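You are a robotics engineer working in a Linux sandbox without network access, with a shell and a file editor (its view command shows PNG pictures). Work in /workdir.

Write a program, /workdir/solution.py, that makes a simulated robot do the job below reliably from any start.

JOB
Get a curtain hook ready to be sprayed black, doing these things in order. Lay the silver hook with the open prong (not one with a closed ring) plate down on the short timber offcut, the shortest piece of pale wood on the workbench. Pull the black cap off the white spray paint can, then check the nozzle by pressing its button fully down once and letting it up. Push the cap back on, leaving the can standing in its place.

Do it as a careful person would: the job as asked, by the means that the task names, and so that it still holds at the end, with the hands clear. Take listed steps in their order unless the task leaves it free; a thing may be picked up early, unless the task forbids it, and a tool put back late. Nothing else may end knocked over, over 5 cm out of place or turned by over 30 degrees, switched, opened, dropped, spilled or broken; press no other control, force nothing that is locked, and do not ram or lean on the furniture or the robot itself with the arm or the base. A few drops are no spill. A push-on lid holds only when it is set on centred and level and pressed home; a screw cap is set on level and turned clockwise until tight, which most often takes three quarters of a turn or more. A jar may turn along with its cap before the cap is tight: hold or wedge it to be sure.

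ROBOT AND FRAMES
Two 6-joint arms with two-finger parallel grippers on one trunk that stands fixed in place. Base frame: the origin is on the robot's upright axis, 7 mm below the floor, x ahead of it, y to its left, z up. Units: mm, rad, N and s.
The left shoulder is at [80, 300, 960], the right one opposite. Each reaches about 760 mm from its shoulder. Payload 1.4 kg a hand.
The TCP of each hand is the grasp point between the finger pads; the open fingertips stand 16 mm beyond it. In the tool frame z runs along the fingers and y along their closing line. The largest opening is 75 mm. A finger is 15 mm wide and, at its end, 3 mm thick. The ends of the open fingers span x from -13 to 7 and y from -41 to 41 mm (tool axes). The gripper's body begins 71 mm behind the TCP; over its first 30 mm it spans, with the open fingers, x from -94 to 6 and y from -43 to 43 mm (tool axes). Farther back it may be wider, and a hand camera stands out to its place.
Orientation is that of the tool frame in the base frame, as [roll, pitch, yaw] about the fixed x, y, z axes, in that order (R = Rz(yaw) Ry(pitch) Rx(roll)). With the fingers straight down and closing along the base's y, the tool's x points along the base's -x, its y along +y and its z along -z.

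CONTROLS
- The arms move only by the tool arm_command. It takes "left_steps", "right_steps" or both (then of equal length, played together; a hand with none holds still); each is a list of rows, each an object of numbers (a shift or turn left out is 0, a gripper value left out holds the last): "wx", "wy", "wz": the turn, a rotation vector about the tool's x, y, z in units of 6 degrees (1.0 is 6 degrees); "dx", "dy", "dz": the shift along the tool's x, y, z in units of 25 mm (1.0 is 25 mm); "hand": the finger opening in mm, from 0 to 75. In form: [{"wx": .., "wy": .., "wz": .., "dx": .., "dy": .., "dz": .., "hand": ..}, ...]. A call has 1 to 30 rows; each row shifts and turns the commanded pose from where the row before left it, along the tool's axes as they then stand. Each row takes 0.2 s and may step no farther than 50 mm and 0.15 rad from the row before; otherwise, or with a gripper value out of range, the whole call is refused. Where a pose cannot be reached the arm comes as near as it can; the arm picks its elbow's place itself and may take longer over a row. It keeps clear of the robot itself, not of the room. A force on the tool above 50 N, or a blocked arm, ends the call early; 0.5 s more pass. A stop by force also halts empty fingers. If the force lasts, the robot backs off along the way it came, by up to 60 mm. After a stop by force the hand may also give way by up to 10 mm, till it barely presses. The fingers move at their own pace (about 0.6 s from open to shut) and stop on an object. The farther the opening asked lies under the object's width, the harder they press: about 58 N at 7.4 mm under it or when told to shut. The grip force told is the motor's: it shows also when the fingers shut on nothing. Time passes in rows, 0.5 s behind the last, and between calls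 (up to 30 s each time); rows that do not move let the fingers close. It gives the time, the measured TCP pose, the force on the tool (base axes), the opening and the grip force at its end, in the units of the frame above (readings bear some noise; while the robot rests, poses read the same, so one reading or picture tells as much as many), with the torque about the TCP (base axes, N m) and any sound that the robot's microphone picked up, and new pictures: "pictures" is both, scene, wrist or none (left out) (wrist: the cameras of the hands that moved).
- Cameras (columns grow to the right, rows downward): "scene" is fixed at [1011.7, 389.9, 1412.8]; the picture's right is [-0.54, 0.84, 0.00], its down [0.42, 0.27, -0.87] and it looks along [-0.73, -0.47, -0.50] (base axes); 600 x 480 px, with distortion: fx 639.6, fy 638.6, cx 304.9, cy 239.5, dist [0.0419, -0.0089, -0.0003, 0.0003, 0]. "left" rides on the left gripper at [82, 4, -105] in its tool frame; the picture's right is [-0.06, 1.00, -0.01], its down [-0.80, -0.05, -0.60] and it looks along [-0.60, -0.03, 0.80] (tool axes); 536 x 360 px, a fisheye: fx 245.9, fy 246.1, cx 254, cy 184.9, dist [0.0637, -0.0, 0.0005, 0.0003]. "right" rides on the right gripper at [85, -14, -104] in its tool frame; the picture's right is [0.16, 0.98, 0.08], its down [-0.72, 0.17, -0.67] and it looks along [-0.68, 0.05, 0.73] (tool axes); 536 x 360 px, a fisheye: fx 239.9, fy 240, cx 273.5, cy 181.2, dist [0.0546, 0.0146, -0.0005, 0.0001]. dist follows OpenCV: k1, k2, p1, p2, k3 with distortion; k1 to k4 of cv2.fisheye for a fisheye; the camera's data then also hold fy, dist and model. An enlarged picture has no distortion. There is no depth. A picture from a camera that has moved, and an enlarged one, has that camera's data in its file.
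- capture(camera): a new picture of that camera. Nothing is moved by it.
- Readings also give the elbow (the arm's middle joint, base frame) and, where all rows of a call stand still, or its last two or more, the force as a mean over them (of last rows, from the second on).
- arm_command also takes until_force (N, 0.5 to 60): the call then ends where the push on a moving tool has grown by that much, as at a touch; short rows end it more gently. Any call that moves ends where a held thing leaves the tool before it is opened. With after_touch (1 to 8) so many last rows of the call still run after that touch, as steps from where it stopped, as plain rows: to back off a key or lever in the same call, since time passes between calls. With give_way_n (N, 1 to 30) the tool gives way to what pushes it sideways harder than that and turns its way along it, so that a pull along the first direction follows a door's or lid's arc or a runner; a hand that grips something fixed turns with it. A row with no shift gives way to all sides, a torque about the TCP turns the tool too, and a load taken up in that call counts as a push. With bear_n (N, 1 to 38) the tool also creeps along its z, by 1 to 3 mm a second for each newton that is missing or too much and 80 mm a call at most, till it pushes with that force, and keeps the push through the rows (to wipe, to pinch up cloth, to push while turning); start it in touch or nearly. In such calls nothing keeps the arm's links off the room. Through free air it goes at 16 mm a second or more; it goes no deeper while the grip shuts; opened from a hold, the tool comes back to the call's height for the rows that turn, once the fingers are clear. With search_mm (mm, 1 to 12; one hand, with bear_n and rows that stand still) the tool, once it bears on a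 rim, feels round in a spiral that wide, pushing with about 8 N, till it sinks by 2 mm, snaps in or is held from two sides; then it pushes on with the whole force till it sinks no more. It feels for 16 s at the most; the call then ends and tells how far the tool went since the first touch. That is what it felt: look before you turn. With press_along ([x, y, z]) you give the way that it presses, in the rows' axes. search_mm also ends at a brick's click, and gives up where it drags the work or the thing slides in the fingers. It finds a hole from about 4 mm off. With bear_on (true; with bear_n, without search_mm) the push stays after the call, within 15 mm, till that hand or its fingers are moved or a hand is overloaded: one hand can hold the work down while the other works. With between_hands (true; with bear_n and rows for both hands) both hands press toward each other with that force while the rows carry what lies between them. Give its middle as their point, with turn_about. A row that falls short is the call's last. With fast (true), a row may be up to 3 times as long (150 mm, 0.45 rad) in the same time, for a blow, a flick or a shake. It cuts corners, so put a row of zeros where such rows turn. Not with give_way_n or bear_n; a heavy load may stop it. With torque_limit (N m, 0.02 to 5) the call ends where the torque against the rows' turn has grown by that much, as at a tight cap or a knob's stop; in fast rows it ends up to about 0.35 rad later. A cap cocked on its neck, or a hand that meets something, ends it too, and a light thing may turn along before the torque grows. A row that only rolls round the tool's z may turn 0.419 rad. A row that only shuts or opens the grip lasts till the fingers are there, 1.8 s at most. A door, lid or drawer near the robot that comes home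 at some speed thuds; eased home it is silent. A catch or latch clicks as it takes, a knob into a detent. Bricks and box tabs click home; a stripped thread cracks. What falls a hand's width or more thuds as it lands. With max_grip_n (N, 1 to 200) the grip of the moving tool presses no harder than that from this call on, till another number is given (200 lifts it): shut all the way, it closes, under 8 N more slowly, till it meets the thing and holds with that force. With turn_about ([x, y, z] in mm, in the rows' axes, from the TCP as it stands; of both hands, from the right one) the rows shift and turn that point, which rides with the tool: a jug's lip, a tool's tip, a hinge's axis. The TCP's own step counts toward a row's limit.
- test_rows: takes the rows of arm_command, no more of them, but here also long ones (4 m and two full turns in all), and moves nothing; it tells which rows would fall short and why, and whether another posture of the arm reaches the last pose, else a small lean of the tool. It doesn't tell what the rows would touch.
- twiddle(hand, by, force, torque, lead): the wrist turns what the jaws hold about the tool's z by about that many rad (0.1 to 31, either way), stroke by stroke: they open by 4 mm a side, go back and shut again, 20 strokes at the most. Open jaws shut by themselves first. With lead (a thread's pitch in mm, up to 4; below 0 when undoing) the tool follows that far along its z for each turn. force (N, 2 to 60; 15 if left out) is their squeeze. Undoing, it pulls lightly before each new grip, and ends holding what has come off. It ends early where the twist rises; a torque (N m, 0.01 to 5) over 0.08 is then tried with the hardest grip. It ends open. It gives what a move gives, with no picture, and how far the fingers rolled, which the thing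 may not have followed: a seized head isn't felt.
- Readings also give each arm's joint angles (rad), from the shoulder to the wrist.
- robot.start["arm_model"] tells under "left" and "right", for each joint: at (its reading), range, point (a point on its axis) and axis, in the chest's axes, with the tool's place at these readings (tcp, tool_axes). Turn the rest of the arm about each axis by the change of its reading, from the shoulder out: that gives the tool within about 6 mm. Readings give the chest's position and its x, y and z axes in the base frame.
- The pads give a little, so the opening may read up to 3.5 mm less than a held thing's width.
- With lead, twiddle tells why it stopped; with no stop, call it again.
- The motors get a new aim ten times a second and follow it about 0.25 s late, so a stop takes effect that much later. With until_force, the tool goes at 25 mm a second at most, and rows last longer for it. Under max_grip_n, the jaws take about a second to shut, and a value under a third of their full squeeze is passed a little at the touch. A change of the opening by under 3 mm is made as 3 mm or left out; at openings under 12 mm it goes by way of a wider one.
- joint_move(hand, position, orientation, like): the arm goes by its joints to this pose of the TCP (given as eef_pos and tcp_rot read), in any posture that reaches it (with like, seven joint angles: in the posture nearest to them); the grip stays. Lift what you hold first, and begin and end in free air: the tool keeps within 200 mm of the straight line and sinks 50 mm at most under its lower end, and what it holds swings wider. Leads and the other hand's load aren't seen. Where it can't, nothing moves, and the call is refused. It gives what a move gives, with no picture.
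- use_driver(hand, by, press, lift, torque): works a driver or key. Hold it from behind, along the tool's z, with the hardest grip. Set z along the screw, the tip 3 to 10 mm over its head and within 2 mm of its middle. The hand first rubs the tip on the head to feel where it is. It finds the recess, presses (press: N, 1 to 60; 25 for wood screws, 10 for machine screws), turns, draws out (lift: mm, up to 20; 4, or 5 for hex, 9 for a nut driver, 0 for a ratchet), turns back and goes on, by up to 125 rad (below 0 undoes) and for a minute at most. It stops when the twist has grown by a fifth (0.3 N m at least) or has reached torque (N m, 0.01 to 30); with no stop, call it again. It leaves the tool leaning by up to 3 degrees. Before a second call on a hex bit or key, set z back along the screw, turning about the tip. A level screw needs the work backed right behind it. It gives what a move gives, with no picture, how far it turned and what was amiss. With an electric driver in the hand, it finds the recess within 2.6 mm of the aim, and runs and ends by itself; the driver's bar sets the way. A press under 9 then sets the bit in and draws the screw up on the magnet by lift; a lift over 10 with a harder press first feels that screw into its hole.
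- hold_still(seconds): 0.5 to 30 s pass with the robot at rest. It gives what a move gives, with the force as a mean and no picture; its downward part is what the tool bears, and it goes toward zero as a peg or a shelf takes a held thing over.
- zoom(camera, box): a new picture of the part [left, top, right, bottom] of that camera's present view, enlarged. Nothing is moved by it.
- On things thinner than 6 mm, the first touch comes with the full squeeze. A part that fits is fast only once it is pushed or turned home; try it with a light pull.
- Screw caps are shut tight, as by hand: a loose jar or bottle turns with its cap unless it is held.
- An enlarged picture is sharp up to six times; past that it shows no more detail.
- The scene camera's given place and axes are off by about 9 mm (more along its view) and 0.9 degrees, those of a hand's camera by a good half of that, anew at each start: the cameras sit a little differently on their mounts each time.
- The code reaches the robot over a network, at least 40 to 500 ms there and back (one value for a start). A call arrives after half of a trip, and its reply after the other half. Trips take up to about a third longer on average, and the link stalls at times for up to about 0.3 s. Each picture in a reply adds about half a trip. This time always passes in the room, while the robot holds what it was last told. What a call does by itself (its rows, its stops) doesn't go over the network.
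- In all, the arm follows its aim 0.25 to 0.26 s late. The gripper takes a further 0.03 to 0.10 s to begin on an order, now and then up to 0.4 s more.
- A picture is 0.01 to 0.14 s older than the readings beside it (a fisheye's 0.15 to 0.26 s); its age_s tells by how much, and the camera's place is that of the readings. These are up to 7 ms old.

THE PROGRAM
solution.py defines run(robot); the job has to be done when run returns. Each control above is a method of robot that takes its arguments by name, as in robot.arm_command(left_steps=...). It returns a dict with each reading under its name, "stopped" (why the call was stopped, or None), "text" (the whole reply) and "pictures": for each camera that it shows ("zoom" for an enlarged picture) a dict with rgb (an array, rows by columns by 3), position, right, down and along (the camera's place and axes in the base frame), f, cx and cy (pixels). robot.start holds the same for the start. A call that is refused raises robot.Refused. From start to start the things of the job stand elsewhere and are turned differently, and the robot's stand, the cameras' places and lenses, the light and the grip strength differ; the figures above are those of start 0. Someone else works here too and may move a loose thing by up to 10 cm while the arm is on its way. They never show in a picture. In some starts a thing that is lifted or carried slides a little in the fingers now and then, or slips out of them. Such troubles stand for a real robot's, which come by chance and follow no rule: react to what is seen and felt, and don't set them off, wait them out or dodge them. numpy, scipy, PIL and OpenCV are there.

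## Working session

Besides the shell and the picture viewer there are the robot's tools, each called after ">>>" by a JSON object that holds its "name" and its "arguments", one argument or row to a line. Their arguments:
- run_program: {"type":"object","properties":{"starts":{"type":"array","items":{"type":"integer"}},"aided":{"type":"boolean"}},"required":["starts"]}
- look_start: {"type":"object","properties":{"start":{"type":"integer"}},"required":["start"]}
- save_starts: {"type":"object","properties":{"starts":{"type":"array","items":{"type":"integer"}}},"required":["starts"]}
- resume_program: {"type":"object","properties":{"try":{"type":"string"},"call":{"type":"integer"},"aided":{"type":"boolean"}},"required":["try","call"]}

Start 0 reads:
t: 0.0
left_eef_pos: [396.3, 302.5, 885.3]
left_tcp_rot: [3.138, -0.002, 3.14]
left_contact_force: [-0.7, 0.5, 0.8]
left_moment: [0.03, -0.02, 0.0]
left_finger_gap: 75.1
left_grip_force: 0.1
left_joint angles: [-0.005, 0.466, 0.0, 1.627, 1.051, 1.574, -0.005]
left_elbow: [198.9, 301.0, 1196.0]
right_eef_pos: [397.3, -300.5, 884.6]
right_tcp_rot: [3.135, 0.0, -3.14]
right_contact_force: [-0.1, -0.3, -0.4]
right_moment: [0.01, 0.0, -0.01]
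right_finger_gap: 75.1
right_grip_force: 0.1
right_joint angles: [-0.003, 0.468, 0.0, 1.628, 1.045, 1.564, -0.005]
right_elbow: [199.0, -300.0, 1195.9]
chest position: [-0.1, 0.0, 959.9]
chest axes: [[1.0, 0.0, 0.0], [0.0, 1.0, 0.0], [0.0, 0.0, 1.0]]
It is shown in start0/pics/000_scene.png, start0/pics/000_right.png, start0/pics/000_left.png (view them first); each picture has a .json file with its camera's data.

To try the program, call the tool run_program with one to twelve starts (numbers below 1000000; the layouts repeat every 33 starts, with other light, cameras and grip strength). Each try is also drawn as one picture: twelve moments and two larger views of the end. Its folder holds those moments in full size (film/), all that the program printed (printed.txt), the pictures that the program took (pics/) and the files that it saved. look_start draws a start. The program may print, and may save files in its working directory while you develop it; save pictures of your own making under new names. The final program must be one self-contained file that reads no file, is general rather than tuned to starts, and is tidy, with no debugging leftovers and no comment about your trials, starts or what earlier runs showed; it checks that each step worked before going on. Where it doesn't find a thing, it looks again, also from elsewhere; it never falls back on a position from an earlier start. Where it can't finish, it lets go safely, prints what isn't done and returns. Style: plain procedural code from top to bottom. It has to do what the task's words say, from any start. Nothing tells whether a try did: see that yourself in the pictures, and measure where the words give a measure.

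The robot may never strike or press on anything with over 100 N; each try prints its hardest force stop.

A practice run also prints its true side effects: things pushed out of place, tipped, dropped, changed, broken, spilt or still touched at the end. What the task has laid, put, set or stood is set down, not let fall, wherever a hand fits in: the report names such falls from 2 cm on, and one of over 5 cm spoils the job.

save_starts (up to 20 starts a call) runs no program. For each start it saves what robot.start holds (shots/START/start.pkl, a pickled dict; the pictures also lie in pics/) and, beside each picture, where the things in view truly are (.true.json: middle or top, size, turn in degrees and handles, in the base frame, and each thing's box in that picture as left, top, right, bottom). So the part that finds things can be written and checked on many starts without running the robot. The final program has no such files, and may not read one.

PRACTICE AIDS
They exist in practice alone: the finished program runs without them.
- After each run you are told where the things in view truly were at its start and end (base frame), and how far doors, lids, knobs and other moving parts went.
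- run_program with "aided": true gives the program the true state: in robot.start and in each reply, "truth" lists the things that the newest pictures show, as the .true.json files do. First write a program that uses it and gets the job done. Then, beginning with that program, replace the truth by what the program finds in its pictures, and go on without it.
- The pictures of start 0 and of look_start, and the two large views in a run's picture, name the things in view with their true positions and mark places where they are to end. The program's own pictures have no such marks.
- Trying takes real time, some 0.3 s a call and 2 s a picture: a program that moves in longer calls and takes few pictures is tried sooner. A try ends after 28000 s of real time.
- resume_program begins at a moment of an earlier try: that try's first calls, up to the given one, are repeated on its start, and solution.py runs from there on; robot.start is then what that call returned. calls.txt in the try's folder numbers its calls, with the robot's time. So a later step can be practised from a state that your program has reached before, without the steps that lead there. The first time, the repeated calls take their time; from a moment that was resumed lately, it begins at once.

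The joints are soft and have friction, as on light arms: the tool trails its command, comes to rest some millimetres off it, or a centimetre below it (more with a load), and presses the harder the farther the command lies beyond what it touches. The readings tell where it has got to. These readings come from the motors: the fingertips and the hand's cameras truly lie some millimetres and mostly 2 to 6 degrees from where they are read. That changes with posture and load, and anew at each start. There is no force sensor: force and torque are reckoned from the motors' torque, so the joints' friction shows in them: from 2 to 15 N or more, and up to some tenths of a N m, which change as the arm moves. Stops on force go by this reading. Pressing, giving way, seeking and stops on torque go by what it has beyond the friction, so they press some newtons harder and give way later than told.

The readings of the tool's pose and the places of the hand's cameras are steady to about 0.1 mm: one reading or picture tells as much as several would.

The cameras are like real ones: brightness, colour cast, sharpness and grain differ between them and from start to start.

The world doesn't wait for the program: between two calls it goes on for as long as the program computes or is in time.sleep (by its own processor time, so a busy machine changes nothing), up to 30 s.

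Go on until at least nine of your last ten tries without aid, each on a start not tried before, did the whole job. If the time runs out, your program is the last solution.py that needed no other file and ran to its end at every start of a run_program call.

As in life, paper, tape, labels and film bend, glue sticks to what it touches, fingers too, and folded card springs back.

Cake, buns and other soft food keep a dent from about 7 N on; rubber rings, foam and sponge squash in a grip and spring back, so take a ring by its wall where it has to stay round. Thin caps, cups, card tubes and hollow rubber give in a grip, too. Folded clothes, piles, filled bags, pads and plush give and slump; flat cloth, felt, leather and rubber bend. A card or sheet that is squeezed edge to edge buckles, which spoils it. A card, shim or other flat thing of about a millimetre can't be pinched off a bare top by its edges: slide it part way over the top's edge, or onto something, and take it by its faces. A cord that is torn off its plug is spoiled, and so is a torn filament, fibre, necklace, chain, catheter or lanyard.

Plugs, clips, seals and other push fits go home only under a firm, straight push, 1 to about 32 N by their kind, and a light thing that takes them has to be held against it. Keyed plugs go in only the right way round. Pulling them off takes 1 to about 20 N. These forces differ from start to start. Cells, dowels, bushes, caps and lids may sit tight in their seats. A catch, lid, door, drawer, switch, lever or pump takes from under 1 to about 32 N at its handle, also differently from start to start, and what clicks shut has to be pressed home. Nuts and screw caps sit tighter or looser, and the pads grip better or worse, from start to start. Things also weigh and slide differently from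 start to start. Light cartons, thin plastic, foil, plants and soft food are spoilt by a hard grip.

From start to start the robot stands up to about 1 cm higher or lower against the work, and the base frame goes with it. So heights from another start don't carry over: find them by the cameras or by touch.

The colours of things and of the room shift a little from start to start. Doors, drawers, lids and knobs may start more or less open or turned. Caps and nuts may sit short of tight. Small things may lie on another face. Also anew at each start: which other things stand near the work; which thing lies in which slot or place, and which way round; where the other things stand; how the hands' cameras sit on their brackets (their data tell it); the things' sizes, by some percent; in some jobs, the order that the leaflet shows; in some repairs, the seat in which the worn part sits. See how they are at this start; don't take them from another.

```bash
cd /workdir; ls -laR . | head -50; cat start0/pics/*.json; nproc; python3 -c "import cv2, numpy, scipy; print(cv2.__version__, numpy.__version__, scipy.__version__)"; pip list 2>/dev/null
```

```text
.:
total 16
drwxr-xr-x  4 agent agent 4096 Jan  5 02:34 .
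drwxr-xr-x 22 root  root  4096 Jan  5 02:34 ..
drwxr-xr-x  2 agent agent 4096 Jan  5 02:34 pics
drwxr-xr-x  3 agent agent 4096 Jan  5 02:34 start0

./pics:
total 8
drwxr-xr-x 2 agent agent 4096 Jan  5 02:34 .
drwxr-xr-x 4 agent agent 4096 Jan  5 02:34 ..

./start0:
total 12
drwxr-xr-x 3 agent agent 4096 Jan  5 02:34 .
drwxr-xr-x 4 agent agent 4096 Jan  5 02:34 ..
drwxr-xr-x 2 agent agent 4096 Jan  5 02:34 pics

./start0/pics:
total 860
drwxr-xr-x 2 agent agent   4096 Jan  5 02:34 .
drwxr-xr-x 3 agent agent   4096 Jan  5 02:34 ..
-rw-r--r-- 1 agent agent    269 Jan  1  1970 000_left.json
-rw-r--r-- 1 agent agent 255443 Jan  1  1970 000_left.png
-rw-r--r-- 1 agent agent    271 Jan  1  1970 000_right.json
-rw-r--r-- 1 agent agent 240251 Jan  1  1970 000_right.png
-rw-r--r-- 1 agent agent    272 Jan  1  1970 000_scene.json
-rw-r--r-- 1 agent agent 358829 Jan  1  1970 000_scene.png
{"position": [315.3, 305.8, 989.4], "right": [0.0583, 0.9982, 0.0092], "down": [0.7968, -0.0522, 0.6019], "along": [0.6014, -0.0278, -0.7985], "f": 245.9, "cx": 254.0, "cy": 184.9, "fy": 246.1, "dist": [0.0637, -0.0, 0.0005, 0.0003], "model": "fisheye", "age_s": 0.256}{"position": [311.8, -314.7, 988.9], "right": [-0.162, 0.9842, -0.0712], "down": [0.7169, 0.167, 0.6769], "along": [0.6781, 0.0586, -0.7326], "f": 239.9, "cx": 273.5, "cy": 181.2, "fy": 240.0, "dist": [0.0546, 0.0146, -0.0005, 0.0001], "model": "fisheye", "age_s": 0.192}{"position": [1011.7, 389.9, 1412.8], "right": [-0.5371, 0.8435, 0.0], "down": [0.4218, 0.2685, -0.866], "along": [-0.7305, -0.4651, -0.5], "f": 639.6, "cx": 304.9, "cy": 239.5, "fy": 638.6, "dist": [0.0419, -0.0089, -0.0003, 0.0003, 0], "model": "radial", "age_s": 0.084}2
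4.12.0 2.3.5 1.16.1
```

View /workdir/start0/pics/000_scene.png

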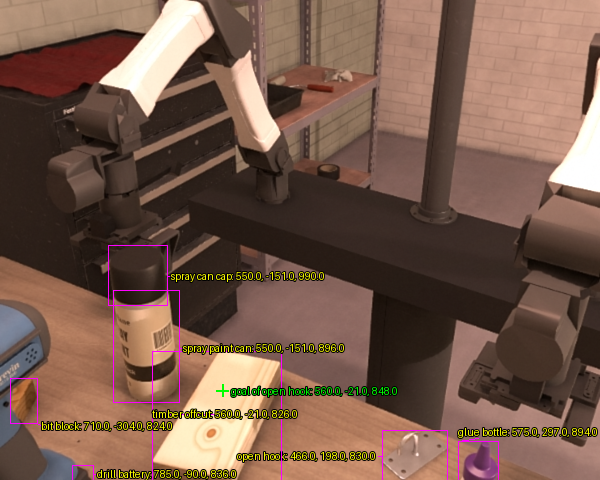

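View /workdir/start0/pics/000_right.png

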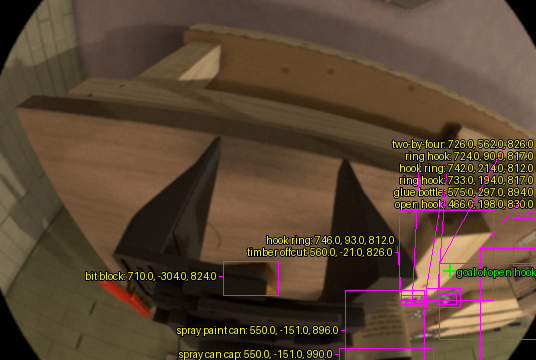

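View /workdir/start0/pics/000_left.png

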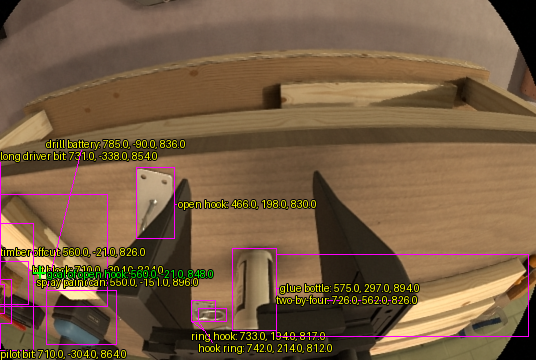

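>>> {"name": "save_starts", "arguments": {
  "starts": [0,1,2,3,4,5,6,7,8,9,10,11,12,13,14,15,16,17,18,19]
}}

```text
shots/0: start.pkl, pics/000_scene.true.json, pics/000_right.true.json, pics/000_left.true.json
shots/1: start.pkl, pics/000_scene.true.json, pics/000_right.true.json, pics/000_left.true.json
shots/2: start.pkl, pics/000_scene.true.json, pics/000_right.true.json, pics/000_left.true.json
shots/3: start.pkl, pics/000_scene.true.json, pics/000_right.true.json, pics/000_left.true.json
shots/4: start.pkl, pics/000_scene.true.json, pics/000_right.true.json, pics/000_left.true.json
shots/5: start.pkl, pics/000_scene.true.json, pics/000_right.true.json, pics/000_left.true.json
shots/6: start.pkl, pics/000_scene.true.json, pics/000_right.true.json, pics/000_left.true.json
shots/7: start.pkl, pics/000_scene.true.json, pics/000_right.true.json, pics/000_left.true.json
shots/8: start.pkl, pics/000_scene.true.json, pics/000_right.true.json, pics/000_left.true.json
shots/9: start.pkl, pics/000_scene.true.json, pics/000_right.true.json, pics/000_left.true.json
shots/10: start.pkl, pics/000_scene.true.json, pics/000_right.true.json, pics/000_left.true.json
shots/11: start.pkl, pics/000_scene.true.json, pics/000_right.true.json, pics/000_left.true.json
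shots/12: start.pkl, pics/000_scene.true.json, pics/000_right.true.json, pics/000_left.true.json
shots/13: start.pkl, pics/000_scene.true.json, pics/000_right.true.json, pics/000_left.true.json
shots/14: start.pkl, pics/000_scene.true.json, pics/000_right.true.json, pics/000_left.true.json
shots/15: start.pkl, pics/000_scene.true.json, pics/000_right.true.json, pics/000_left.true.json
shots/16: start.pkl, pics/000_scene.true.json, pics/000_right.true.json, pics/000_left.true.json
shots/17: start.pkl, pics/000_scene.true.json, pics/000_right.true.json, pics/000_left.true.json
shots/18: start.pkl, pics/000_scene.true.json, pics/000_right.true.json, pics/000_left.true.json
shots/19: start.pkl, pics/000_scene.true.json, pics/000_right.true.json, pics/000_left.true.json
```

>>> {"name": "save_starts", "arguments": {
  "starts": [20,21,22,23,24,25,26,27,28,29,30,31,32,33,34,35,36,37,38,39]
}}

```text
shots/20: start.pkl, pics/000_scene.true.json, pics/000_right.true.json, pics/000_left.true.json
shots/21: start.pkl, pics/000_scene.true.json, pics/000_right.true.json, pics/000_left.true.json
shots/22: start.pkl, pics/000_scene.true.json, pics/000_right.true.json, pics/000_left.true.json
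shots/23: start.pkl, pics/000_scene.true.json, pics/000_right.true.json, pics/000_left.true.json
shots/24: start.pkl, pics/000_scene.true.json, pics/000_right.true.json, pics/000_left.true.json
shots/25: start.pkl, pics/000_scene.true.json, pics/000_right.true.json, pics/000_left.true.json
shots/26: start.pkl, pics/000_scene.true.json, pics/000_right.true.json, pics/000_left.true.json
shots/27: start.pkl, pics/000_scene.true.json, pics/000_right.true.json, pics/000_left.true.json
shots/28: start.pkl, pics/000_scene.true.json, pics/000_right.true.json, pics/000_left.true.json
shots/29: start.pkl, pics/000_scene.true.json, pics/000_right.true.json, pics/000_left.true.json
shots/30: start.pkl, pics/000_scene.true.json, pics/000_right.true.json, pics/000_left.true.json
shots/31: start.pkl, pics/000_scene.true.json, pics/000_right.true.json, pics/000_left.true.json
shots/32: start.pkl, pics/000_scene.true.json, pics/000_right.true.json, pics/000_left.true.json
shots/33: start.pkl, pics/000_scene.true.json, pics/000_right.true.json, pics/000_left.true.json
shots/34: start.pkl, pics/000_scene.true.json, pics/000_right.true.json, pics/000_left.true.json
shots/35: start.pkl, pics/000_scene.true.json, pics/000_right.true.json, pics/000_left.true.json
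shots/36: start.pkl, pics/000_scene.true.json, pics/000_right.true.json, pics/000_left.true.json
shots/37: start.pkl, pics/000_scene.true.json, pics/000_right.true.json, pics/000_left.true.json
shots/38: start.pkl, pics/000_scene.true.json, pics/000_right.true.json, pics/000_left.true.json
shots/39: start.pkl, pics/000_scene.true.json, pics/000_right.true.json, pics/000_left.true.json
```

```bash
cd /workdir; ls shots/0/pics; cat shots/0/pics/000_scene.true.json; echo; cat shots/0/pics/000_left.true.json; echo; python3 -c "
import pickle
d=pickle.load(open('shots/0/start.pkl','rb'))
for k,v in d.items():
    if k!='pictures': print(k,v)
print({k:{a:(b if a!='rgb' else b.shape) for a,b in v.items()} for k,v in d['pictures'].items()})
"
```

```text
000_left.json
000_left.png
000_left.true.json
000_right.json
000_right.png
000_right.true.json
000_scene.json
000_scene.png
000_scene.true.json
{"time_s": 0.0, "things": [{"name": "open hook", "centre": [466.0, 198.0, 830.0], "size": [80.0, 37.0, 46.0], "yaw": -19.0, "tilt": 0, "foot_top_z": [807.0, 853.0], "box": [382, 430, 447, 480]}, {"name": "timber offcut", "centre": [560.0, -21.0, 826.0], "size": [200.0, 89.0, 38.0], "yaw": -163.0, "tilt": 0, "foot_top_z": [807.0, 845.0], "box": [152, 351, 281, 483]}, {"name": "spray paint can", "centre": [550.0, -151.0, 896.0], "size": [66.0, 66.0, 179.0], "yaw": 59.0, "tilt": 0, "foot_top_z": [807.0, 986.0], "box": [113, 290, 179, 402]}, {"name": "glue bottle", "centre": [575.0, 297.0, 894.0], "size": [66.0, 42.0, 175.0], "yaw": 168.0, "tilt": 0, "foot_top_z": [807.0, 982.0], "box": [458, 441, 498, 483]}, {"name": "spray can cap", "centre": [550.0, -151.0, 990.0], "size": [69.0, 67.0, 42.0], "yaw": 59.0, "tilt": 0, "foot_top_z": [969.0, 1011.0], "box": [108, 245, 167, 305]}, {"name": "pilot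 bit", "centre": [710.0, -304.0, 864.0], "size": [7.0, 6.0, 95.0], "yaw": -58.0, "tilt": 0, "foot_top_z": [817.0, 912.0]}, {"name": "bit block", "centre": [710.0, -304.0, 824.0], "size": [130.0, 60.0, 34.0], "yaw": -58.0, "tilt": 0, "foot_top_z": [807.0, 841.0], "box": [10, 378, 37, 423]}, {"name": "long driver bit", "centre": [731.0, -338.0, 854.0], "size": [7.0, 6.0, 75.0], "yaw": -58.0, "tilt": 0, "foot_top_z": [817.0, 892.0]}, {"name": "ring hook", "centre": [733.0, 194.0, 817.0], "size": [80.0, 37.0, 21.0], "yaw": -22.0, "tilt": 0, "foot_top_z": [807.0, 827.0]}, {"name": "hook ring", "centre": [742.0, 214.0, 812.0], "handles": [[750.0, 235.0, 810.0]], "moves": "turns", "axis": [0.93, -0.37, 0.0], "pivot": [733.0, 194.0, 815.0], "now": -7.0, "shut_open": [-7.0, 187.0]}, {"name": "ring hook", "centre": [724.0, 90.0, 817.0], "size": [80.0, 37.0, 21.0], "yaw": -80.0, "tilt": 0, "foot_top_z": [807.0, 827.0]}, {"name": "hook ring", "centre": [746.0, 93.0, 812.0], "handles": [[768.0, 97.0, 810.0]], "moves": "turns", "axis": [0.17, -0.98, 0.0], "pivot": [724.0, 90.0, 815.0], "now": -7.0, "shut_open": [-7.0, 187.0]}, {"name": "two-by-four", "centre": [726.0, 562.0, 826.0], "size": [600.0, 89.0, 38.0], "yaw": -87.0, "tilt": 0, "foot_top_z": [807.0, 845.0]}, {"name": "drill battery", "centre": [785.0, -90.0, 836.0], "size": [74.0, 60.0, 118.0], "yaw": -82.0, "tilt": 90, "foot_top_z": [807.0, 866.0], "box": [72, 465, 93, 484]}]}
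{"time_s": 0.0, "things": [{"name": "open hook", "centre": [466.0, 198.0, 830.0], "size": [80.0, 37.0, 46.0], "yaw": -19.0, "tilt": 0, "foot_top_z": [807.0, 853.0], "box": [136, 167, 174, 238]}, {"name": "timber offcut", "centre": [560.0, -21.0, 826.0], "size": [200.0, 89.0, 38.0], "yaw": -163.0, "tilt": 0, "foot_top_z": [807.0, 845.0], "box": [-20, 194, 107, 306]}, {"name": "spray paint can", "centre": [550.0, -151.0, 896.0], "size": [66.0, 66.0, 179.0], "yaw": 59.0, "tilt": 0, "foot_top_z": [807.0, 986.0], "box": [-47, 223, 33, 350]}, {"name": "glue bottle", "centre": [575.0, 297.0, 894.0], "size": [66.0, 42.0, 175.0], "yaw": 168.0, "tilt": 0, "foot_top_z": [807.0, 982.0], "box": [232, 248, 276, 330]}, {"name": "spray can cap", "centre": [550.0, -151.0, 990.0], "size": [69.0, 67.0, 42.0], "yaw": 59.0, "tilt": 0, "foot_top_z": [969.0, 1011.0]}, {"name": "pilot bit", "centre": [710.0, -304.0, 864.0], "size": [7.0, 6.0, 95.0], "yaw": -58.0, "tilt": 0, "foot_top_z": [817.0, 912.0], "box": [-20, 279, 11, 323]}, {"name": "bit block", "centre": [710.0, -304.0, 824.0], "size": [130.0, 60.0, 34.0], "yaw": -58.0, "tilt": 0, "foot_top_z": [807.0, 841.0], "box": [-12, 261, 28, 304]}, {"name": "long driver bit", "centre": [731.0, -338.0, 854.0], "size": [7.0, 6.0, 75.0], "yaw": -58.0, "tilt": 0, "foot_top_z": [817.0, 892.0], "box": [-15, 284, 4, 313]}, {"name": "ring hook", "centre": [733.0, 194.0, 817.0], "size": [80.0, 37.0, 21.0], "yaw": -22.0, "tilt": 0, "foot_top_z": [807.0, 827.0], "box": [191, 300, 215, 321]}, {"name": "hook ring", "centre": [742.0, 214.0, 812.0], "handles": [[750.0, 235.0, 810.0]], "moves": "turns", "axis": [0.93, -0.37, 0.0], "pivot": [733.0, 194.0, 815.0], "now": -7.0, "shut_open": [-7.0, 187.0], "box": [198, 308, 226, 321]}, {"name": "ring hook", "centre":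 [724.0, 90.0, 817.0], "size": [80.0, 37.0, 21.0], "yaw": -80.0, "tilt": 0, "foot_top_z": [807.0, 827.0]}, {"name": "hook ring", "centre": [746.0, 93.0, 812.0], "handles": [[768.0, 97.0, 810.0]], "moves": "turns", "axis": [0.17, -0.98, 0.0], "pivot": [724.0, 90.0, 815.0], "now": -7.0, "shut_open": [-7.0, 187.0]}, {"name": "two-by-four", "centre": [726.0, 562.0, 826.0], "size": [600.0, 89.0, 38.0], "yaw": -87.0, "tilt": 0, "foot_top_z": [807.0, 845.0], "box": [276, 254, 528, 336]}, {"name": "drill battery", "centre": [785.0, -90.0, 836.0], "size": [74.0, 60.0, 118.0], "yaw": -82.0, "tilt": 90, "foot_top_z": [807.0, 866.0], "box": [46, 290, 116, 344]}]}
stopped None
text t: 0.0
left_eef_pos: [396.3, 302.5, 885.3]
left_tcp_rot: [3.138, -0.002, 3.14]
left_contact_force: [-0.7, 0.5, 0.8]
left_moment: [0.03, -0.02, 0.0]
left_finger_gap: 75.1
left_grip_force: 0.1
left_joint angles: [-0.005, 0.466, 0.0, 1.627, 1.051, 1.574, -0.005]
left_elbow: [198.9, 301.0, 1196.0]
right_eef_pos: [397.3, -300.5, 884.6]
right_tcp_rot: [3.135, 0.0, -3.14]
right_contact_force: [-0.1, -0.3, -0.4]
right_moment: [0.01, 0.0, -0.01]
right_finger_gap: 75.1
right_grip_force: 0.1
right_joint angles: [-0.003, 0.468, 0.0, 1.628, 1.045, 1.564, -0.005]
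right_elbow: [199.0, -300.0, 1195.9]
chest position: [-0.1, 0.0, 959.9]
chest axes: [[1.0, 0.0, 0.0], [0.0, 1.0, 0.0], [0.0, 0.0, 1.0]]
t 0.0
left_eef_pos [396.3, 302.5, 885.3]
left_tcp_rot [3.138, -0.002, 3.14]
left_contact_force [-0.7, 0.5, 0.8]
left_moment [0.03, -0.02, 0.0]
left_finger_gap 75.1
left_grip_force 0.1
left_joint angles [-0.005, 0.466, 0.0, 1.627, 1.051, 1.574, -0.005]
left_elbow [198.9, 301.0, 1196.0]
right_eef_pos [397.3, -300.5, 884.6]
right_tcp_rot [3.135, 0.0, -3.14]
right_contact_force [-0.1, -0.3, -0.4]
right_moment [0.01, 0.0, -0.01]
right_finger_gap 75.1
right_grip_force 0.1
right_joint angles [-0.003, 0.468, 0.0, 1.628, 1.045, 1.564, -0.005]
right_elbow [199.0, -300.0, 1195.9]
chest position [-0.1, 0.0, 959.9]
chest axes [[1.0, 0.0, 0.0], [0.0, 1.0, 0.0], [0.0, 0.0, 1.0]]
arm_model {'left': {'at': [-0.00471, 0.4667, 0.0, 1.62717, 1.05034, 1.57464, -0.00559], 'range': [[-2.58309, 3.01942], [-1.53589, 2.05949], [0.0, 0.0], [0.03491, 3.05433], [-1.53589, 1.53589], [0.03491, 3.10669], [-2.05949, 2.05949]], 'point': [[60.0, 300.0, -40.9], [80.0, 300.1, 0.0], [80.0, 300.1, 0.0], [198.8, 300.6, 235.8], [441.0, 301.8, 165.3], [480.3, 302.0, 91.2], [440.7, 301.9, 56.1]], 'axis': [[0.0, 0.0, -1.0], [-0.0047, 1.0, 0.0], [0.0, 0.0, 0.0], [-0.0047, 1.0, 0.0], [-0.0047, 1.0, 0.0], [1.0, 0.0047, -0.0026], [0.0026, -0.0038, 1.0]], 'slides': [False, False, False, False, False, False, False], 'tcp': [396.4, 302.5, -74.8], 'tool_axes': [[-1.0, 0.0009, 0.0026], [0.0009, 1.0, 0.0038], [-0.0026, 0.0038, -1.0]]}, 'right': {'at': [-0.00367, 0.46688, 0.0, 1.62839, 1.04563, 1.56469, -0.00471], 'range': [[-2.58309, 3.01942], [-1.53589, 2.05949], [0.0, 0.0], [0.03491, 3.05433], [-1.53589, 1.53589], [0.03491, 3.10669], [-2.05949, 2.05949]], 'point': [[60.0, -300.0, -40.9],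 [80.0, -300.0, 0.0], [80.0, -300.0, 0.0], [198.8, -300.5, 235.7], [440.9, -301.4, 165.0], [480.5, -301.6, 91.0], [441.0, -301.2, 55.7]], 'axis': [[0.0, 0.0, 1.0], [0.0037, 1.0, 0.0], [0.0, 0.0, 0.0], [0.0037, 1.0, 0.0], [0.0037, 1.0, 0.0], [-1.0, 0.0037, -0.0007], [0.0007, 0.0061, -1.0]], 'slides': [False, False, False, False, False, False, False], 'tcp': [397.1, -300.4, -75.3], 'tool_axes': [[-1.0, -0.0009, -0.0007], [-0.0009, 1.0, 0.0061], [0.0007, 0.0061, -1.0]]}}
{'scene': {'position': array([1011.7,  389.9, 1412.8]), 'right': array([-0.5371,  0.8435,  0.    ]), 'down': array([ 0.4218,  0.2685, -0.866 ]), 'along': array([-0.7305, -0.4651, -0.5   ]), 'f': 639.6, 'cx': 304.9, 'cy': 239.5, 'fy': 638.6, 'dist': array([ 0.0419, -0.0089, -0.0003,  0.0003,  0.    ]), 'model': 'radial', 'age_s': 0.084, 'rgb': (480, 600, 3)}, 'right': {'position': array([ 311.8, -314.7,  988.9]), 'right': array([-0.162 ,  0.9842, -0.0712]), 'down': array([0.7169, 0.167 , 0.6769]), 'along': array([ 0.6781,  0.0586, -0.7326]), 'f': 239.9, 'cx': 273.5, 'cy': 181.2, 'fy': 240.0, 'dist': array([ 0.0546,  0.0146, -0.0005,  0.0001]), 'model': 'fisheye', 'age_s': 0.192, 'rgb': (360, 536, 3)}, 'left': {'position': array([315.3, 305.8, 989.4]), 'right': array([0.0583, 0.9982, 0.0092]), 'down': array([ 0.7968, -0.0522,  0.6019]), 'along': array([ 0.6014, -0.0278, -0.7985]), 'f': 245.9, 'cx': 254.0, 'cy': 184.9, 'fy': 246.1, 'dist': array([ 0.0637, -0.    ,  0.0005,  0.0003]), 'model': 'fisheye', 'age_s': 0.256, 'rgb': (360, 536, 3)}}
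```

```bash
cd /workdir; mkdir -p dev; cat > dev/truth.py <<'E'
import json,glob,pickle,numpy as np
def things(s):
    out={}
    for c in ('scene','left','right'):
        for t in json.load(open(f'/workdir/shots/{s}/pics/000_{c}.true.json'))['things']:
            out[(t['name'],tuple(t.get('centre',t.get('top',[0]))))]=t
    return list(out.values())
if __name__=='__main__':
  for s in range(40):
    T=things(s)
    d=pickle.load(open(f'/workdir/shots/{s}/start.pkl','rb'))
    print('==',s,d['pictures']['scene']['position'],d['pictures']['scene']['along'],d['pictures']['scene']['f'],d['left_eef_pos'],d['right_eef_pos'])
    for t in T:
        if t['name'] in('open hook','timber offcut','spray paint can','spray can cap'):
            print('   ',t['name'],t['centre'],t['size'],t['yaw'],t['tilt'],t['foot_top_z'])
    print('    others:',[(t['name'],[int(v) for v in t['centre'][:2]]) for t in T if t['name'] not in('open hook','timber offcut','spray paint can','spray can cap','hook ring')])
E
python3 dev/truth.py | head -130
```

```text
== 0 [1011.7  389.9 1412.8] [-0.7305 -0.4651 -0.5   ] 639.6 [396.3, 302.5, 885.3] [397.3, -300.5, 884.6]
    open hook [466.0, 198.0, 830.0] [80.0, 37.0, 46.0] -19.0 0 [807.0, 853.0]
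    timber offcut [560.0, -21.0, 826.0] [200.0, 89.0, 38.0] -163.0 0 [807.0, 845.0]
    spray paint can [550.0, -151.0, 896.0] [66.0, 66.0, 179.0] 59.0 0 [807.0, 986.0]
    spray can cap [550.0, -151.0, 990.0] [69.0, 67.0, 42.0] 59.0 0 [969.0, 1011.0]
    others: [('glue bottle', [575, 297]), ('pilot bit', [710, -304]), ('bit block', [710, -304]), ('long driver bit', [731, -338]), ('ring hook', [733, 194]), ('ring hook', [724, 90]), ('two-by-four', [726, 562]), ('drill battery', [785, -90])]
== 1 [ 784.1 -432.1 1586.3] [-0.3751  0.5061 -0.7766] 620.7 [393.9, 299.6, 889.7] [396.4, -299.7, 884.1]
    open hook [625.0, 193.0, 817.0] [80.0, 37.0, 46.0] -83.0 0 [793.0, 840.0]
    timber offcut [500.0, 132.0, 812.0] [200.0, 89.0, 38.0] -50.0 0 [793.0, 831.0]
    spray paint can [593.0, -194.0, 883.0] [66.0, 66.0, 179.0] -44.0 0 [793.0, 972.0]
    spray can cap [593.0, -194.0, 976.0] [69.0, 67.0, 42.0] -44.0 0 [955.0, 997.0]
    others: [('glue bottle', [566, -390]), ('ring hook', [699, 247]), ('ring hook', [702, 142]), ('wood screw', [652, 55]), ('drill battery', [785, -355]), ('pilot bit', [795, -183]), ('bit block', [795, -183]), ('two-by-four', [663, 616]), ('ring hook', [806, 272]), ('wood screw', [735, 54])]
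== 2 [ 996.3  382.6 1683.7] [-0.6093 -0.3452 -0.7138] 651.8 [345.2, 516.1, 887.8] [398.4, -299.3, 884.3]
    open hook [524.0, 284.0, 825.0] [80.0, 37.0, 46.0] 127.0 0 [801.0, 848.0]
    timber offcut [592.0, 20.0, 820.0] [200.0, 89.0, 38.0] -116.0 0 [801.0, 839.0]
    spray paint can [534.0, -165.0, 891.0] [66.0, 66.0, 179.0] 169.0 0 [801.0, 980.0]
    spray can cap [534.0, -165.0, 984.0] [69.0, 67.0, 42.0] 169.0 0 [963.0, 1005.0]
    others: [('glue bottle', [579, -418]), ('long driver bit', [717, -255]), ('pilot bit', [724, -216]), ('bit block', [724, -216]), ('two-by-four', [696, 622]), ('drill battery', [784, -356])]
== 3 [ 361.1 -459.5 1637.2] [ 0.0229  0.6211 -0.7834] 665.6 [396.9, 299.8, 885.5] [398.0, -302.4, 884.4]
    open hook [469.0, 161.0, 815.0] [80.0, 37.0, 46.0] -124.0 0 [792.0, 838.0]
    timber offcut [470.0, 40.0, 811.0] [200.0, 89.0, 38.0] -171.0 0 [792.0, 830.0]
    spray paint can [493.0, -97.0, 881.0] [66.0, 66.0, 179.0] 172.0 0 [792.0, 971.0]
    spray can cap [493.0, -97.0, 975.0] [69.0, 67.0, 42.0] 172.0 0 [954.0, 996.0]
    others: [('glue bottle', [553, 278]), ('ring hook', [691, 236]), ('pilot bit', [715, -168]), ('bit block', [715, -168]), ('ring hook', [719, 159]), ('wood screw', [655, 58]), ('long driver bit', [750, -187]), ('wood screw', [705, 39]), ('ring hook', [802, 261]), ('two-by-four', [675, 612])]
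== 4 [ 924.7  -15.7 1604. ] [-0.654   0.0346 -0.7557] 650.9 [397.1, 302.9, 885.5] [395.3, -300.7, 884.0]
    open hook [435.0, 253.0, 830.0] [80.0, 37.0, 46.0] -168.0 0 [807.0, 853.0]
    timber offcut [470.0, 54.0, 826.0] [200.0, 89.0, 38.0] -157.0 0 [807.0, 845.0]
    spray paint can [525.0, -185.0, 896.0] [66.0, 66.0, 179.0] -39.0 0 [807.0, 986.0]
    spray can cap [525.0, -185.0, 990.0] [69.0, 67.0, 42.0] -39.0 0 [969.0, 1011.0]
    others: [('ring hook', [638, 205]), ('long driver bit', [676, -277]), ('drill battery', [687, -393]), ('pilot bit', [704, -248]), ('bit block', [704, -248]), ('ring hook', [649, 105]), ('ring hook', [742, 224]), ('two-by-four', [635, 576]), ('wood screw', [611, 10]), ('drill battery', [693, -77])]
== 5 [ 861.8 -480.8 1467. ] [-0.5534  0.5682 -0.609 ] 646.0 [397.4, 300.2, 885.7] [398.8, -299.7, 884.4]
    open hook [491.0, 208.0, 831.0] [80.0, 37.0, 46.0] 7.0 0 [808.0, 854.0]
    timber offcut [525.0, -12.0, 827.0] [200.0, 89.0, 38.0] 166.0 0 [808.0, 846.0]
    spray paint can [543.0, -188.0, 898.0] [66.0, 66.0, 179.0] 113.0 0 [808.0, 987.0]
    spray can cap [543.0, -188.0, 991.0] [69.0, 67.0, 42.0] 113.0 0 [970.0, 1012.0]
    others: [('glue bottle', [605, 299]), ('long driver bit', [710, -335]), ('pilot bit', [727, -299]), ('wood screw', [648, -87]), ('bit block', [727, -299]), ('ring hook', [708, 134]), ('drill battery', [706, -490]), ('drill battery', [730, -151]), ('blue cordless drill', [741, -152]), ('blue drill direction switch', [756, -157]), ('blue drill lamp switch', [773, -145])]
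== 6 [ 988.4  773.4 1614.5] [-0.5736 -0.6049 -0.5523] 665.6 [397.4, 300.4, 884.8] [396.5, -297.4, 884.2]
    open hook [420.0, 283.0, 817.0] [80.0, 37.0, 46.0] -167.0 0 [794.0, 840.0]
    timber offcut [476.0, 142.0, 813.0] [200.0, 89.0, 38.0] 180.0 0 [794.0, 832.0]
    spray paint can [470.0, -58.0, 884.0] [66.0, 66.0, 179.0] -3.0 0 [794.0, 973.0]
    spray can cap [470.0, -58.0, 977.0] [69.0, 67.0, 42.0] -3.0 0 [956.0, 998.0]
    others: [('glue bottle', [448, 413]), ('ring hook', [672, 301]), ('wood screw', [618, 138]), ('long driver bit', [675, -221]), ('ring hook', [684, 202]), ('pilot bit', [693, -185]), ('bit block', [693, -185]), ('drill battery', [751, -301]), ('wood screw', [715, 123]), ('ring hook', [781, 222]), ('wood screw', [760, 126])]
== 7 [ 208.5 -753.3 1844.7] [ 0.2064  0.6311 -0.7478] 646.0 [398.0, 301.7, 885.2] [397.0, -303.0, 884.3]
    open hook [489.0, 254.0, 829.0] [80.0, 37.0, 46.0] 126.0 0 [806.0, 853.0]
    timber offcut [529.0, 53.0, 825.0] [200.0, 89.0, 38.0] -156.0 0 [806.0, 844.0]
    spray paint can [650.0, -119.0, 896.0] [66.0, 66.0, 179.0] -83.0 0 [806.0, 985.0]
    spray can cap [650.0, -119.0, 989.0] [69.0, 67.0, 42.0] -83.0 0 [968.0, 1010.0]
    others: [('glue bottle', [610, 386]), ('long driver bit', [706, -246]), ('ring hook', [704, 260]), ('pilot bit', [723, -210]), ('bit block', [723, -210]), ('ring hook', [723, 152]), ('wood screw', [705, 55]), ('drill battery', [809, -274]), ('wood screw', [774, 93]), ('two-by-four', [697, 626])]
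== 8 [ 713.   352.9 1638.2] [-0.4643 -0.391  -0.7947] 581.9 [397.2, 299.5, 885.2] [305.9, -301.4, 884.1]
    open hook [410.0, 211.0, 818.0] [80.0, 37.0, 46.0] -54.0 0 [794.0, 841.0]
    timber offcut [509.0, 158.0, 813.0] [200.0, 89.0, 38.0] -105.0 0 [794.0, 832.0]
    spray paint can [484.0, -78.0, 884.0] [66.0, 66.0, 179.0] 15.0 0 [794.0, 973.0]
    spray can cap [484.0, -78.0, 977.0] [69.0, 67.0, 42.0] 15.0 0 [956.0, 998.0]
    others: [('glue bottle', [467, -287]), ('ring hook', [623, 220]), ('ring hook', [644, 138]), ('wood screw', [599, 32]), ('ring hook', [729, 235]), ('two-by-four', [615, 590]), ('pilot bit', [688, -206]), ('bit block', [688, -206])]
== 9 [ 151.6 -486.2 1611. ] [ 0.2471  0.5657 -0.7867] 622.5 [398.1, 299.1, 885.8] [396.9, -301.1, 884.7]
    open hook [435.0, 320.0, 825.0] [80.0, 37.0, 46.0] 56.0 0 [802.0, 848.0]
    timber offcut [469.0, 102.0, 821.0] [200.0, 89.0, 38.0] 32.0 0 [802.0, 840.0]
    spray paint can [560.0, -69.0, 892.0] [66.0, 66.0, 179.0] -60.0 0 [802.0, 981.0]
    spray can cap [560.0, -69.0, 985.0] [69.0, 67.0, 42.0] -60.0 0 [964.0, 1006.0]
    others: [('glue bottle', [640, -277]), ('ring hook', [635, 278]), ('ring hook', [637, 185]), ('wood screw', [595, 81]), ('long driver bit', [686, -196]), ('pilot bit', [714, -167]), ('wood screw', [695, 136]), ('bit block', [714, -167]), ('ring hook', [739, 306])]
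== 10 [-464.3  963.5 1939.1] [ 0.5177 -0.6092 -0.6007] 672.2 [397.6, 299.9, 885.6] [397.2, -301.1, 884.2]
    open hook [396.0, 292.0, 819.0] [80.0, 37.0, 46.0] -138.0 0 [796.0, 842.0]
    timber offcut [477.0, 151.0, 815.0] [200.0, 89.0, 38.0] -69.0 0 [796.0, 834.0]
    spray paint can [431.0, -124.0, 885.0] [66.0, 66.0, 179.0] 101.0 0 [796.0, 975.0]
    spray can cap [431.0, -124.0, 979.0] [69.0, 67.0, 42.0] 101.0 0 [958.0, 1000.0]
    others: [('glue bottle', [519, 412]), ('ring hook', [632, 235]), ('ring hook', [650, 139]), ('long driver bit', [713, -221]), ('pilot bit', [704, -182]), ('bit block', [704, -182]), ('wood screw', [634, 48]), ('ring hook', [749, 256]), ('two-by-four', [632, 604]), ('drill battery', [695, -48])]
== 11 [ 561.  -456.  1646.2] [-0.2692  0.5968 -0.7559] 659.0 [397.2, 300.5, 885.9] [397.1, -303.5, 884.5]
    open hook [419.0, 262.0, 827.0] [80.0, 37.0, 46.0] -153.0 0 [804.0, 850.0]
    timber offcut [457.0, 53.0, 823.0] [200.0, 89.0, 38.0] -6.0 0 [804.0, 842.0]
    spray paint can [491.0, -81.0, 893.0] [66.0, 66.0, 179.0] -90.0 0 [804.0, 983.0]
    spray can cap [491.0, -81.0, 987.0] [69.0, 67.0, 42.0] -90.0 0 [966.0, 1008.0]
    others: [('glue bottle', [495, 420]), ('long driver bit', [621, -243]), ('ring hook', [641, 272]), ('pilot bit', [638, -207]), ('bit block', [638, -207]), ('ring hook', [652, 188]), ('drill battery', [717, -342]), ('wood screw', [649, 106]), ('ring hook', [751, 296]), ('wood screw', [692, 93])]
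== 12 [ 689.2  446.2 1629.5] [-0.2972 -0.6109 -0.7338] 620.6 [397.9, 299.6, 885.2] [396.8, -302.9, 884.6]
    open hook [583.0, 76.0, 823.0] [80.0, 37.0, 46.0] -31.0 0 [800.0, 846.0]
    timber offcut [537.0, -43.0, 819.0] [200.0, 89.0, 38.0] -172.0 0 [800.0, 838.0]
    spray paint can [556.0, -262.0, 889.0] [66.0, 66.0, 179.0] 14.0 0 [800.0, 979.0]
    spray can cap [556.0, -262.0, 983.0] [69.0, 67.0, 42.0] 14.0 0 [962.0, 1004.0]
    others: [('glue bottle', [533, -452]), ('long driver bit', [691, -383]), ('pilot bit', [701, -344]), ('bit block', [701, -344]), ('ring hook', [741, 128]), ('drill battery', [763, -161]), ('wood screw', [724, -76]), ('blue cordless drill', [774, -161]), ('blue drill direction switch', [788, -165]), ('blue drill lamp switch', [805, -153]), ('two-by-four', [782, 493])]
== 13 [ 946.3  442.6 1473.6] [-0.6934 -0.4431 -0.5682] 582.3 [398.8, 301.2, 884.2] [395.2, -303.0, 884.0]
    open hook [451.0, 330.0, 826.0] [80.0, 37.0, 46.0] -94.0 0 [802.0, 849.0]
    timber offcut [448.0, 151.0, 821.0] [200.0, 89.0, 38.0] 171.0 0 [802.0, 840.0]
    spray paint can [477.0, -168.0, 892.0] [66.0, 66.0, 179.0] -44.0 0 [802.0, 981.0]
    spray can cap [477.0, -168.0, 985.0] [69.0, 67.0, 42.0] -44.0 0 [964.0, 1006.0]
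    others: [('glue bottle', [476, 499]), ('ring hook', [646, 268]), ('drill battery', [700, -340]), ('ring hook', [675, 177]), ('wood screw', [639, 112]), ('pilot bit', [729, -147]), ('long driver bit', [744, -184]), ('bit block', [729, -147]), ('ring hook', [765, 274])]
== 14 [ 602.   510.9 1581.1] [-0.2517 -0.6331 -0.732 ] 547.8 [304.6, 300.2, 884.9] [397.2, -299.6, 884.3]
    open hook [553.0, 155.0, 822.0] [80.0, 37.0, 46.0] 125.0 0 [798.0, 845.0]
    timber offcut [443.0, 30.0, 817.0] [200.0, 89.0, 38.0] -154.0 0 [798.0, 836.0]
    spray paint can [533.0, -161.0, 888.0] [66.0, 66.0, 179.0] -39.0 0 [798.0, 977.0]
    spray can cap [533.0, -161.0, 981.0] [69.0, 67.0, 42.0] -39.0 0 [960.0, 1002.0]
    others: [('glue bottle', [479, 355]), ('long driver bit', [599, -286]), ('pilot bit', [620, -252]), ('bit block', [620, -252]), ('drill battery', [691, -395]), ('drill battery', [703, -108]), ('wood screw', [633, -29]), ('ring hook', [644, 170]), ('blue cordless drill', [714, -107]), ('blue drill direction switch', [729, -110]), ('blue drill lamp switch', [745, -97])]
== 15 [ 956.6 -229.4 1472.4] [-0.7213  0.3181 -0.6152] 620.9 [397.3, 300.3, 885.9] [397.2, -301.3, 884.8]
    open hook [370.0, 221.0, 828.0] [80.0, 37.0, 46.0] 156.0 0 [805.0, 852.0]
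    timber offcut [454.0, 59.0, 824.0] [200.0, 89.0, 38.0] 164.0 0 [805.0, 843.0]
    spray paint can [484.0, -88.0, 895.0] [66.0, 66.0, 179.0] -69.0 0 [805.0, 984.0]
    spray can cap [484.0, -88.0, 988.0] [69.0, 67.0, 42.0] -69.0 0 [967.0, 1009.0]
    others: [('ring hook', [630, 258]), ('ring hook', [659, 160]), ('pilot bit', [702, -194]), ('bit block', [702, -194]), ('long driver bit', [724, -228]), ('drill battery', [731, -367]), ('ring hook', [755, 280]), ('two-by-four', [622, 630]), ('ring hook', [777, 180]), ('drill battery', [707, -19])]
== 16 [ 773.8  512.5 1478.5] [-0.5067 -0.6241 -0.5948] 544.9 [396.5, 300.6, 884.6] [496.9, -300.6, 871.8]
    open hook [514.0, 138.0, 814.0] [80.0, 37.0, 46.0] -119.0 0 [791.0, 837.0]
    timber offcut [461.0, -32.0, 810.0] [200.0, 89.0, 38.0] -172.0 0 [791.0, 829.0]
    spray paint can [426.0, -225.0, 880.0] [66.0, 66.0, 179.0] -123.0 0 [791.0, 970.0]
    spray can cap [426.0, -225.0, 974.0] [69.0, 67.0, 42.0] -123.0 0 [953.0, 995.0]
    others: [('glue bottle', [532, -448]), ('pilot bit', [664, -268]), ('bit block', [664, -268]), ('long driver bit', [674, -307]), ('drill battery', [686, -126]), ('drill battery', [730, -437]), ('blue cordless drill', [696, -126]), ('wood screw', [595, -31]), ('blue drill lamp switch', [727, -118]), ('blue drill direction switch', [711, -130]), ('ring hook', [657, 155])]
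== 17 [ 895.8 -281.6 1587.5] [-0.5652  0.3878 -0.7282] 652.5 [399.2, 300.1, 885.8] [397.5, -299.7, 884.5]
    open hook [532.0, 280.0, 816.0] [80.0, 37.0, 46.0] 6.0 0 [793.0, 840.0]
    timber offcut [468.0, 4.0, 812.0] [200.0, 89.0, 38.0] -180.0 0 [793.0, 831.0]
    spray paint can [454.0, -130.0, 883.0] [66.0, 66.0, 179.0] -141.0 0 [793.0, 972.0]
    spray can cap [454.0, -130.0, 976.0] [69.0, 67.0, 42.0] -141.0 0 [955.0, 997.0]
    others: [('ring hook', [639, 253]), ('ring hook', [662, 161]), ('pilot bit', [680, -175]), ('long driver bit', [697, -211]), ('bit block', [680, -175]), ('ring hook', [754, 283]), ('drill battery', [760, -315]), ('ring hook', [752, 175]), ('two-by-four', [620, 623])]
== 18 [ 621.9  430.  1644.9] [-0.2948 -0.5027 -0.8126] 510.2 [397.3, 300.2, 885.8] [397.3, -302.5, 884.6]
    open hook [551.0, 229.0, 829.0] [80.0, 37.0, 46.0] 3.0 0 [806.0, 852.0]
    timber offcut [533.0, 91.0, 825.0] [200.0, 89.0, 38.0] -165.0 0 [806.0, 844.0]
    spray paint can [441.0, -105.0, 895.0] [66.0, 66.0, 179.0] 84.0 0 [806.0, 985.0]
    spray can cap [441.0, -105.0, 989.0] [69.0, 67.0, 42.0] 84.0 0 [968.0, 1010.0]
    others: [('glue bottle', [561, -358]), ('ring hook', [683, 250]), ('pilot bit', [734, -213]), ('bit block', [734, -213]), ('ring hook', [709, 146]), ('long driver bit', [757, -246]), ('wood screw', [697, 78]), ('drill battery', [788, -344]), ('wood screw', [759, 104]), ('ring hook', [817, 266])]
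== 19 [ 454.9  524.7 1635. ] [ 4.000e-04 -6.412e-01 -7.673e-01] 623.4 [305.7, 299.4, 884.4] [395.3, -300.6, 884.3]
    open hook [638.0, 117.0, 823.0] [80.0, 37.0, 46.0] -80.0 0 [800.0, 846.0]
    timber offcut [500.0, 90.0, 819.0] [200.0, 89.0, 38.0] 93.0 0 [800.0, 838.0]
    spray paint can [513.0, -97.0, 890.0] [66.0, 66.0, 179.0] -169.0 0 [800.0, 979.0]
    spray can cap [513.0, -97.0, 983.0] [69.0, 67.0, 42.0] -169.0 0 [962.0, 1004.0]
    others: [('glue bottle', [464, 332]), ('long driver bit', [630, -334]), ('pilot bit', [662, -310]), ('bit block', [662, -310]), ('drill battery', [734, -121]), ('wood screw', [645, -10]), ('blue cordless drill', [745, -121]), ('drill battery', [780, -427]), ('blue drill direction switch', [759, -125]), ('blue drill lamp switch', [776, -114]), ('wood screw', [713, -32]), ('blue drill trigger', [781, -120])]
== 20 [ 580.9 -431.3 1674.1] [-0.2879  0.5427 -0.7891] 652.5 [394.8, 299.7, 889.2] [399.1, -301.1, 884.3]
    open hook [513.0, 267.0, 823.0] [80.0, 37.0, 46.0] -122.0 0 [799.0, 846.0]
    timber offcut [498.0, 43.0, 818.0] [200.0, 89.0, 38.0] -175.0 0 [799.0, 837.0]
    spray paint can [413.0, -103.0, 889.0] [66.0, 66.0, 179.0] -91.0 0 [799.0, 978.0]
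    spray can cap [413.0, -103.0, 982.0] [69.0, 67.0, 42.0] -91.0 0 [961.0, 1003.0]
    others: [('pilot bit', [607, -254]), ('bit block', [607, -254]), ('long driver bit', [618, -292]), ('glue bottle', [556, -120]), ('ring hook', [660, 201]), ('ring hook', [673, 97]), ('drill battery', [755, -371]), ('drill battery', [697, -85]), ('wood screw', [639, -6]), ('blue cordless drill', [707, -84])]
== 21 [ 623.1  648.2 1723.9] [-0.2663 -0.5686 -0.7783] 556.3 [315.3, 547.4, 891.8] [397.5, -297.2, 884.4]
    open hook [510.0, 352.0, 816.0] [80.0, 37.0, 46.0] 165.0 0 [793.0, 839.0]
    timber offcut [512.0, 148.0, 812.0] [200.0, 89.0, 38.0] -26.0 0 [793.0, 831.0]
    spray paint can [489.0, -118.0, 882.0] [66.0, 66.0, 179.0] -136.0 0 [793.0, 972.0]Traceback (most recent call last):
  File "/workdir/dev/truth.py", line 15, in <module>
    print('   ',t['name'],t['centre'],t['size'],t['yaw'],t['tilt'],t['foot_top_z'])
    ~~~~~^^^^^^^^^^^^^^^^^^^^^^^^^^^^^^^^^^^^^^^^^^^^^^^^^^^^^^^^^^^^^^^^^^^^^^^^^^
BrokenPipeError: [Errno 32] Broken pipe
```

```bash
cd /workdir; python3 -c "
from PIL import Image
for k in range(2):
    M=Image.new('RGB',(600*3,480*3))
    for i in range(9):
        M.paste(Image.open(f'shots/{k*9+i}/pics/000_scene.png'),(600*(i%3),480*(i//3)))
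    M.save(f'dev/m{k}.png')
"
```

```text
(no output)
```

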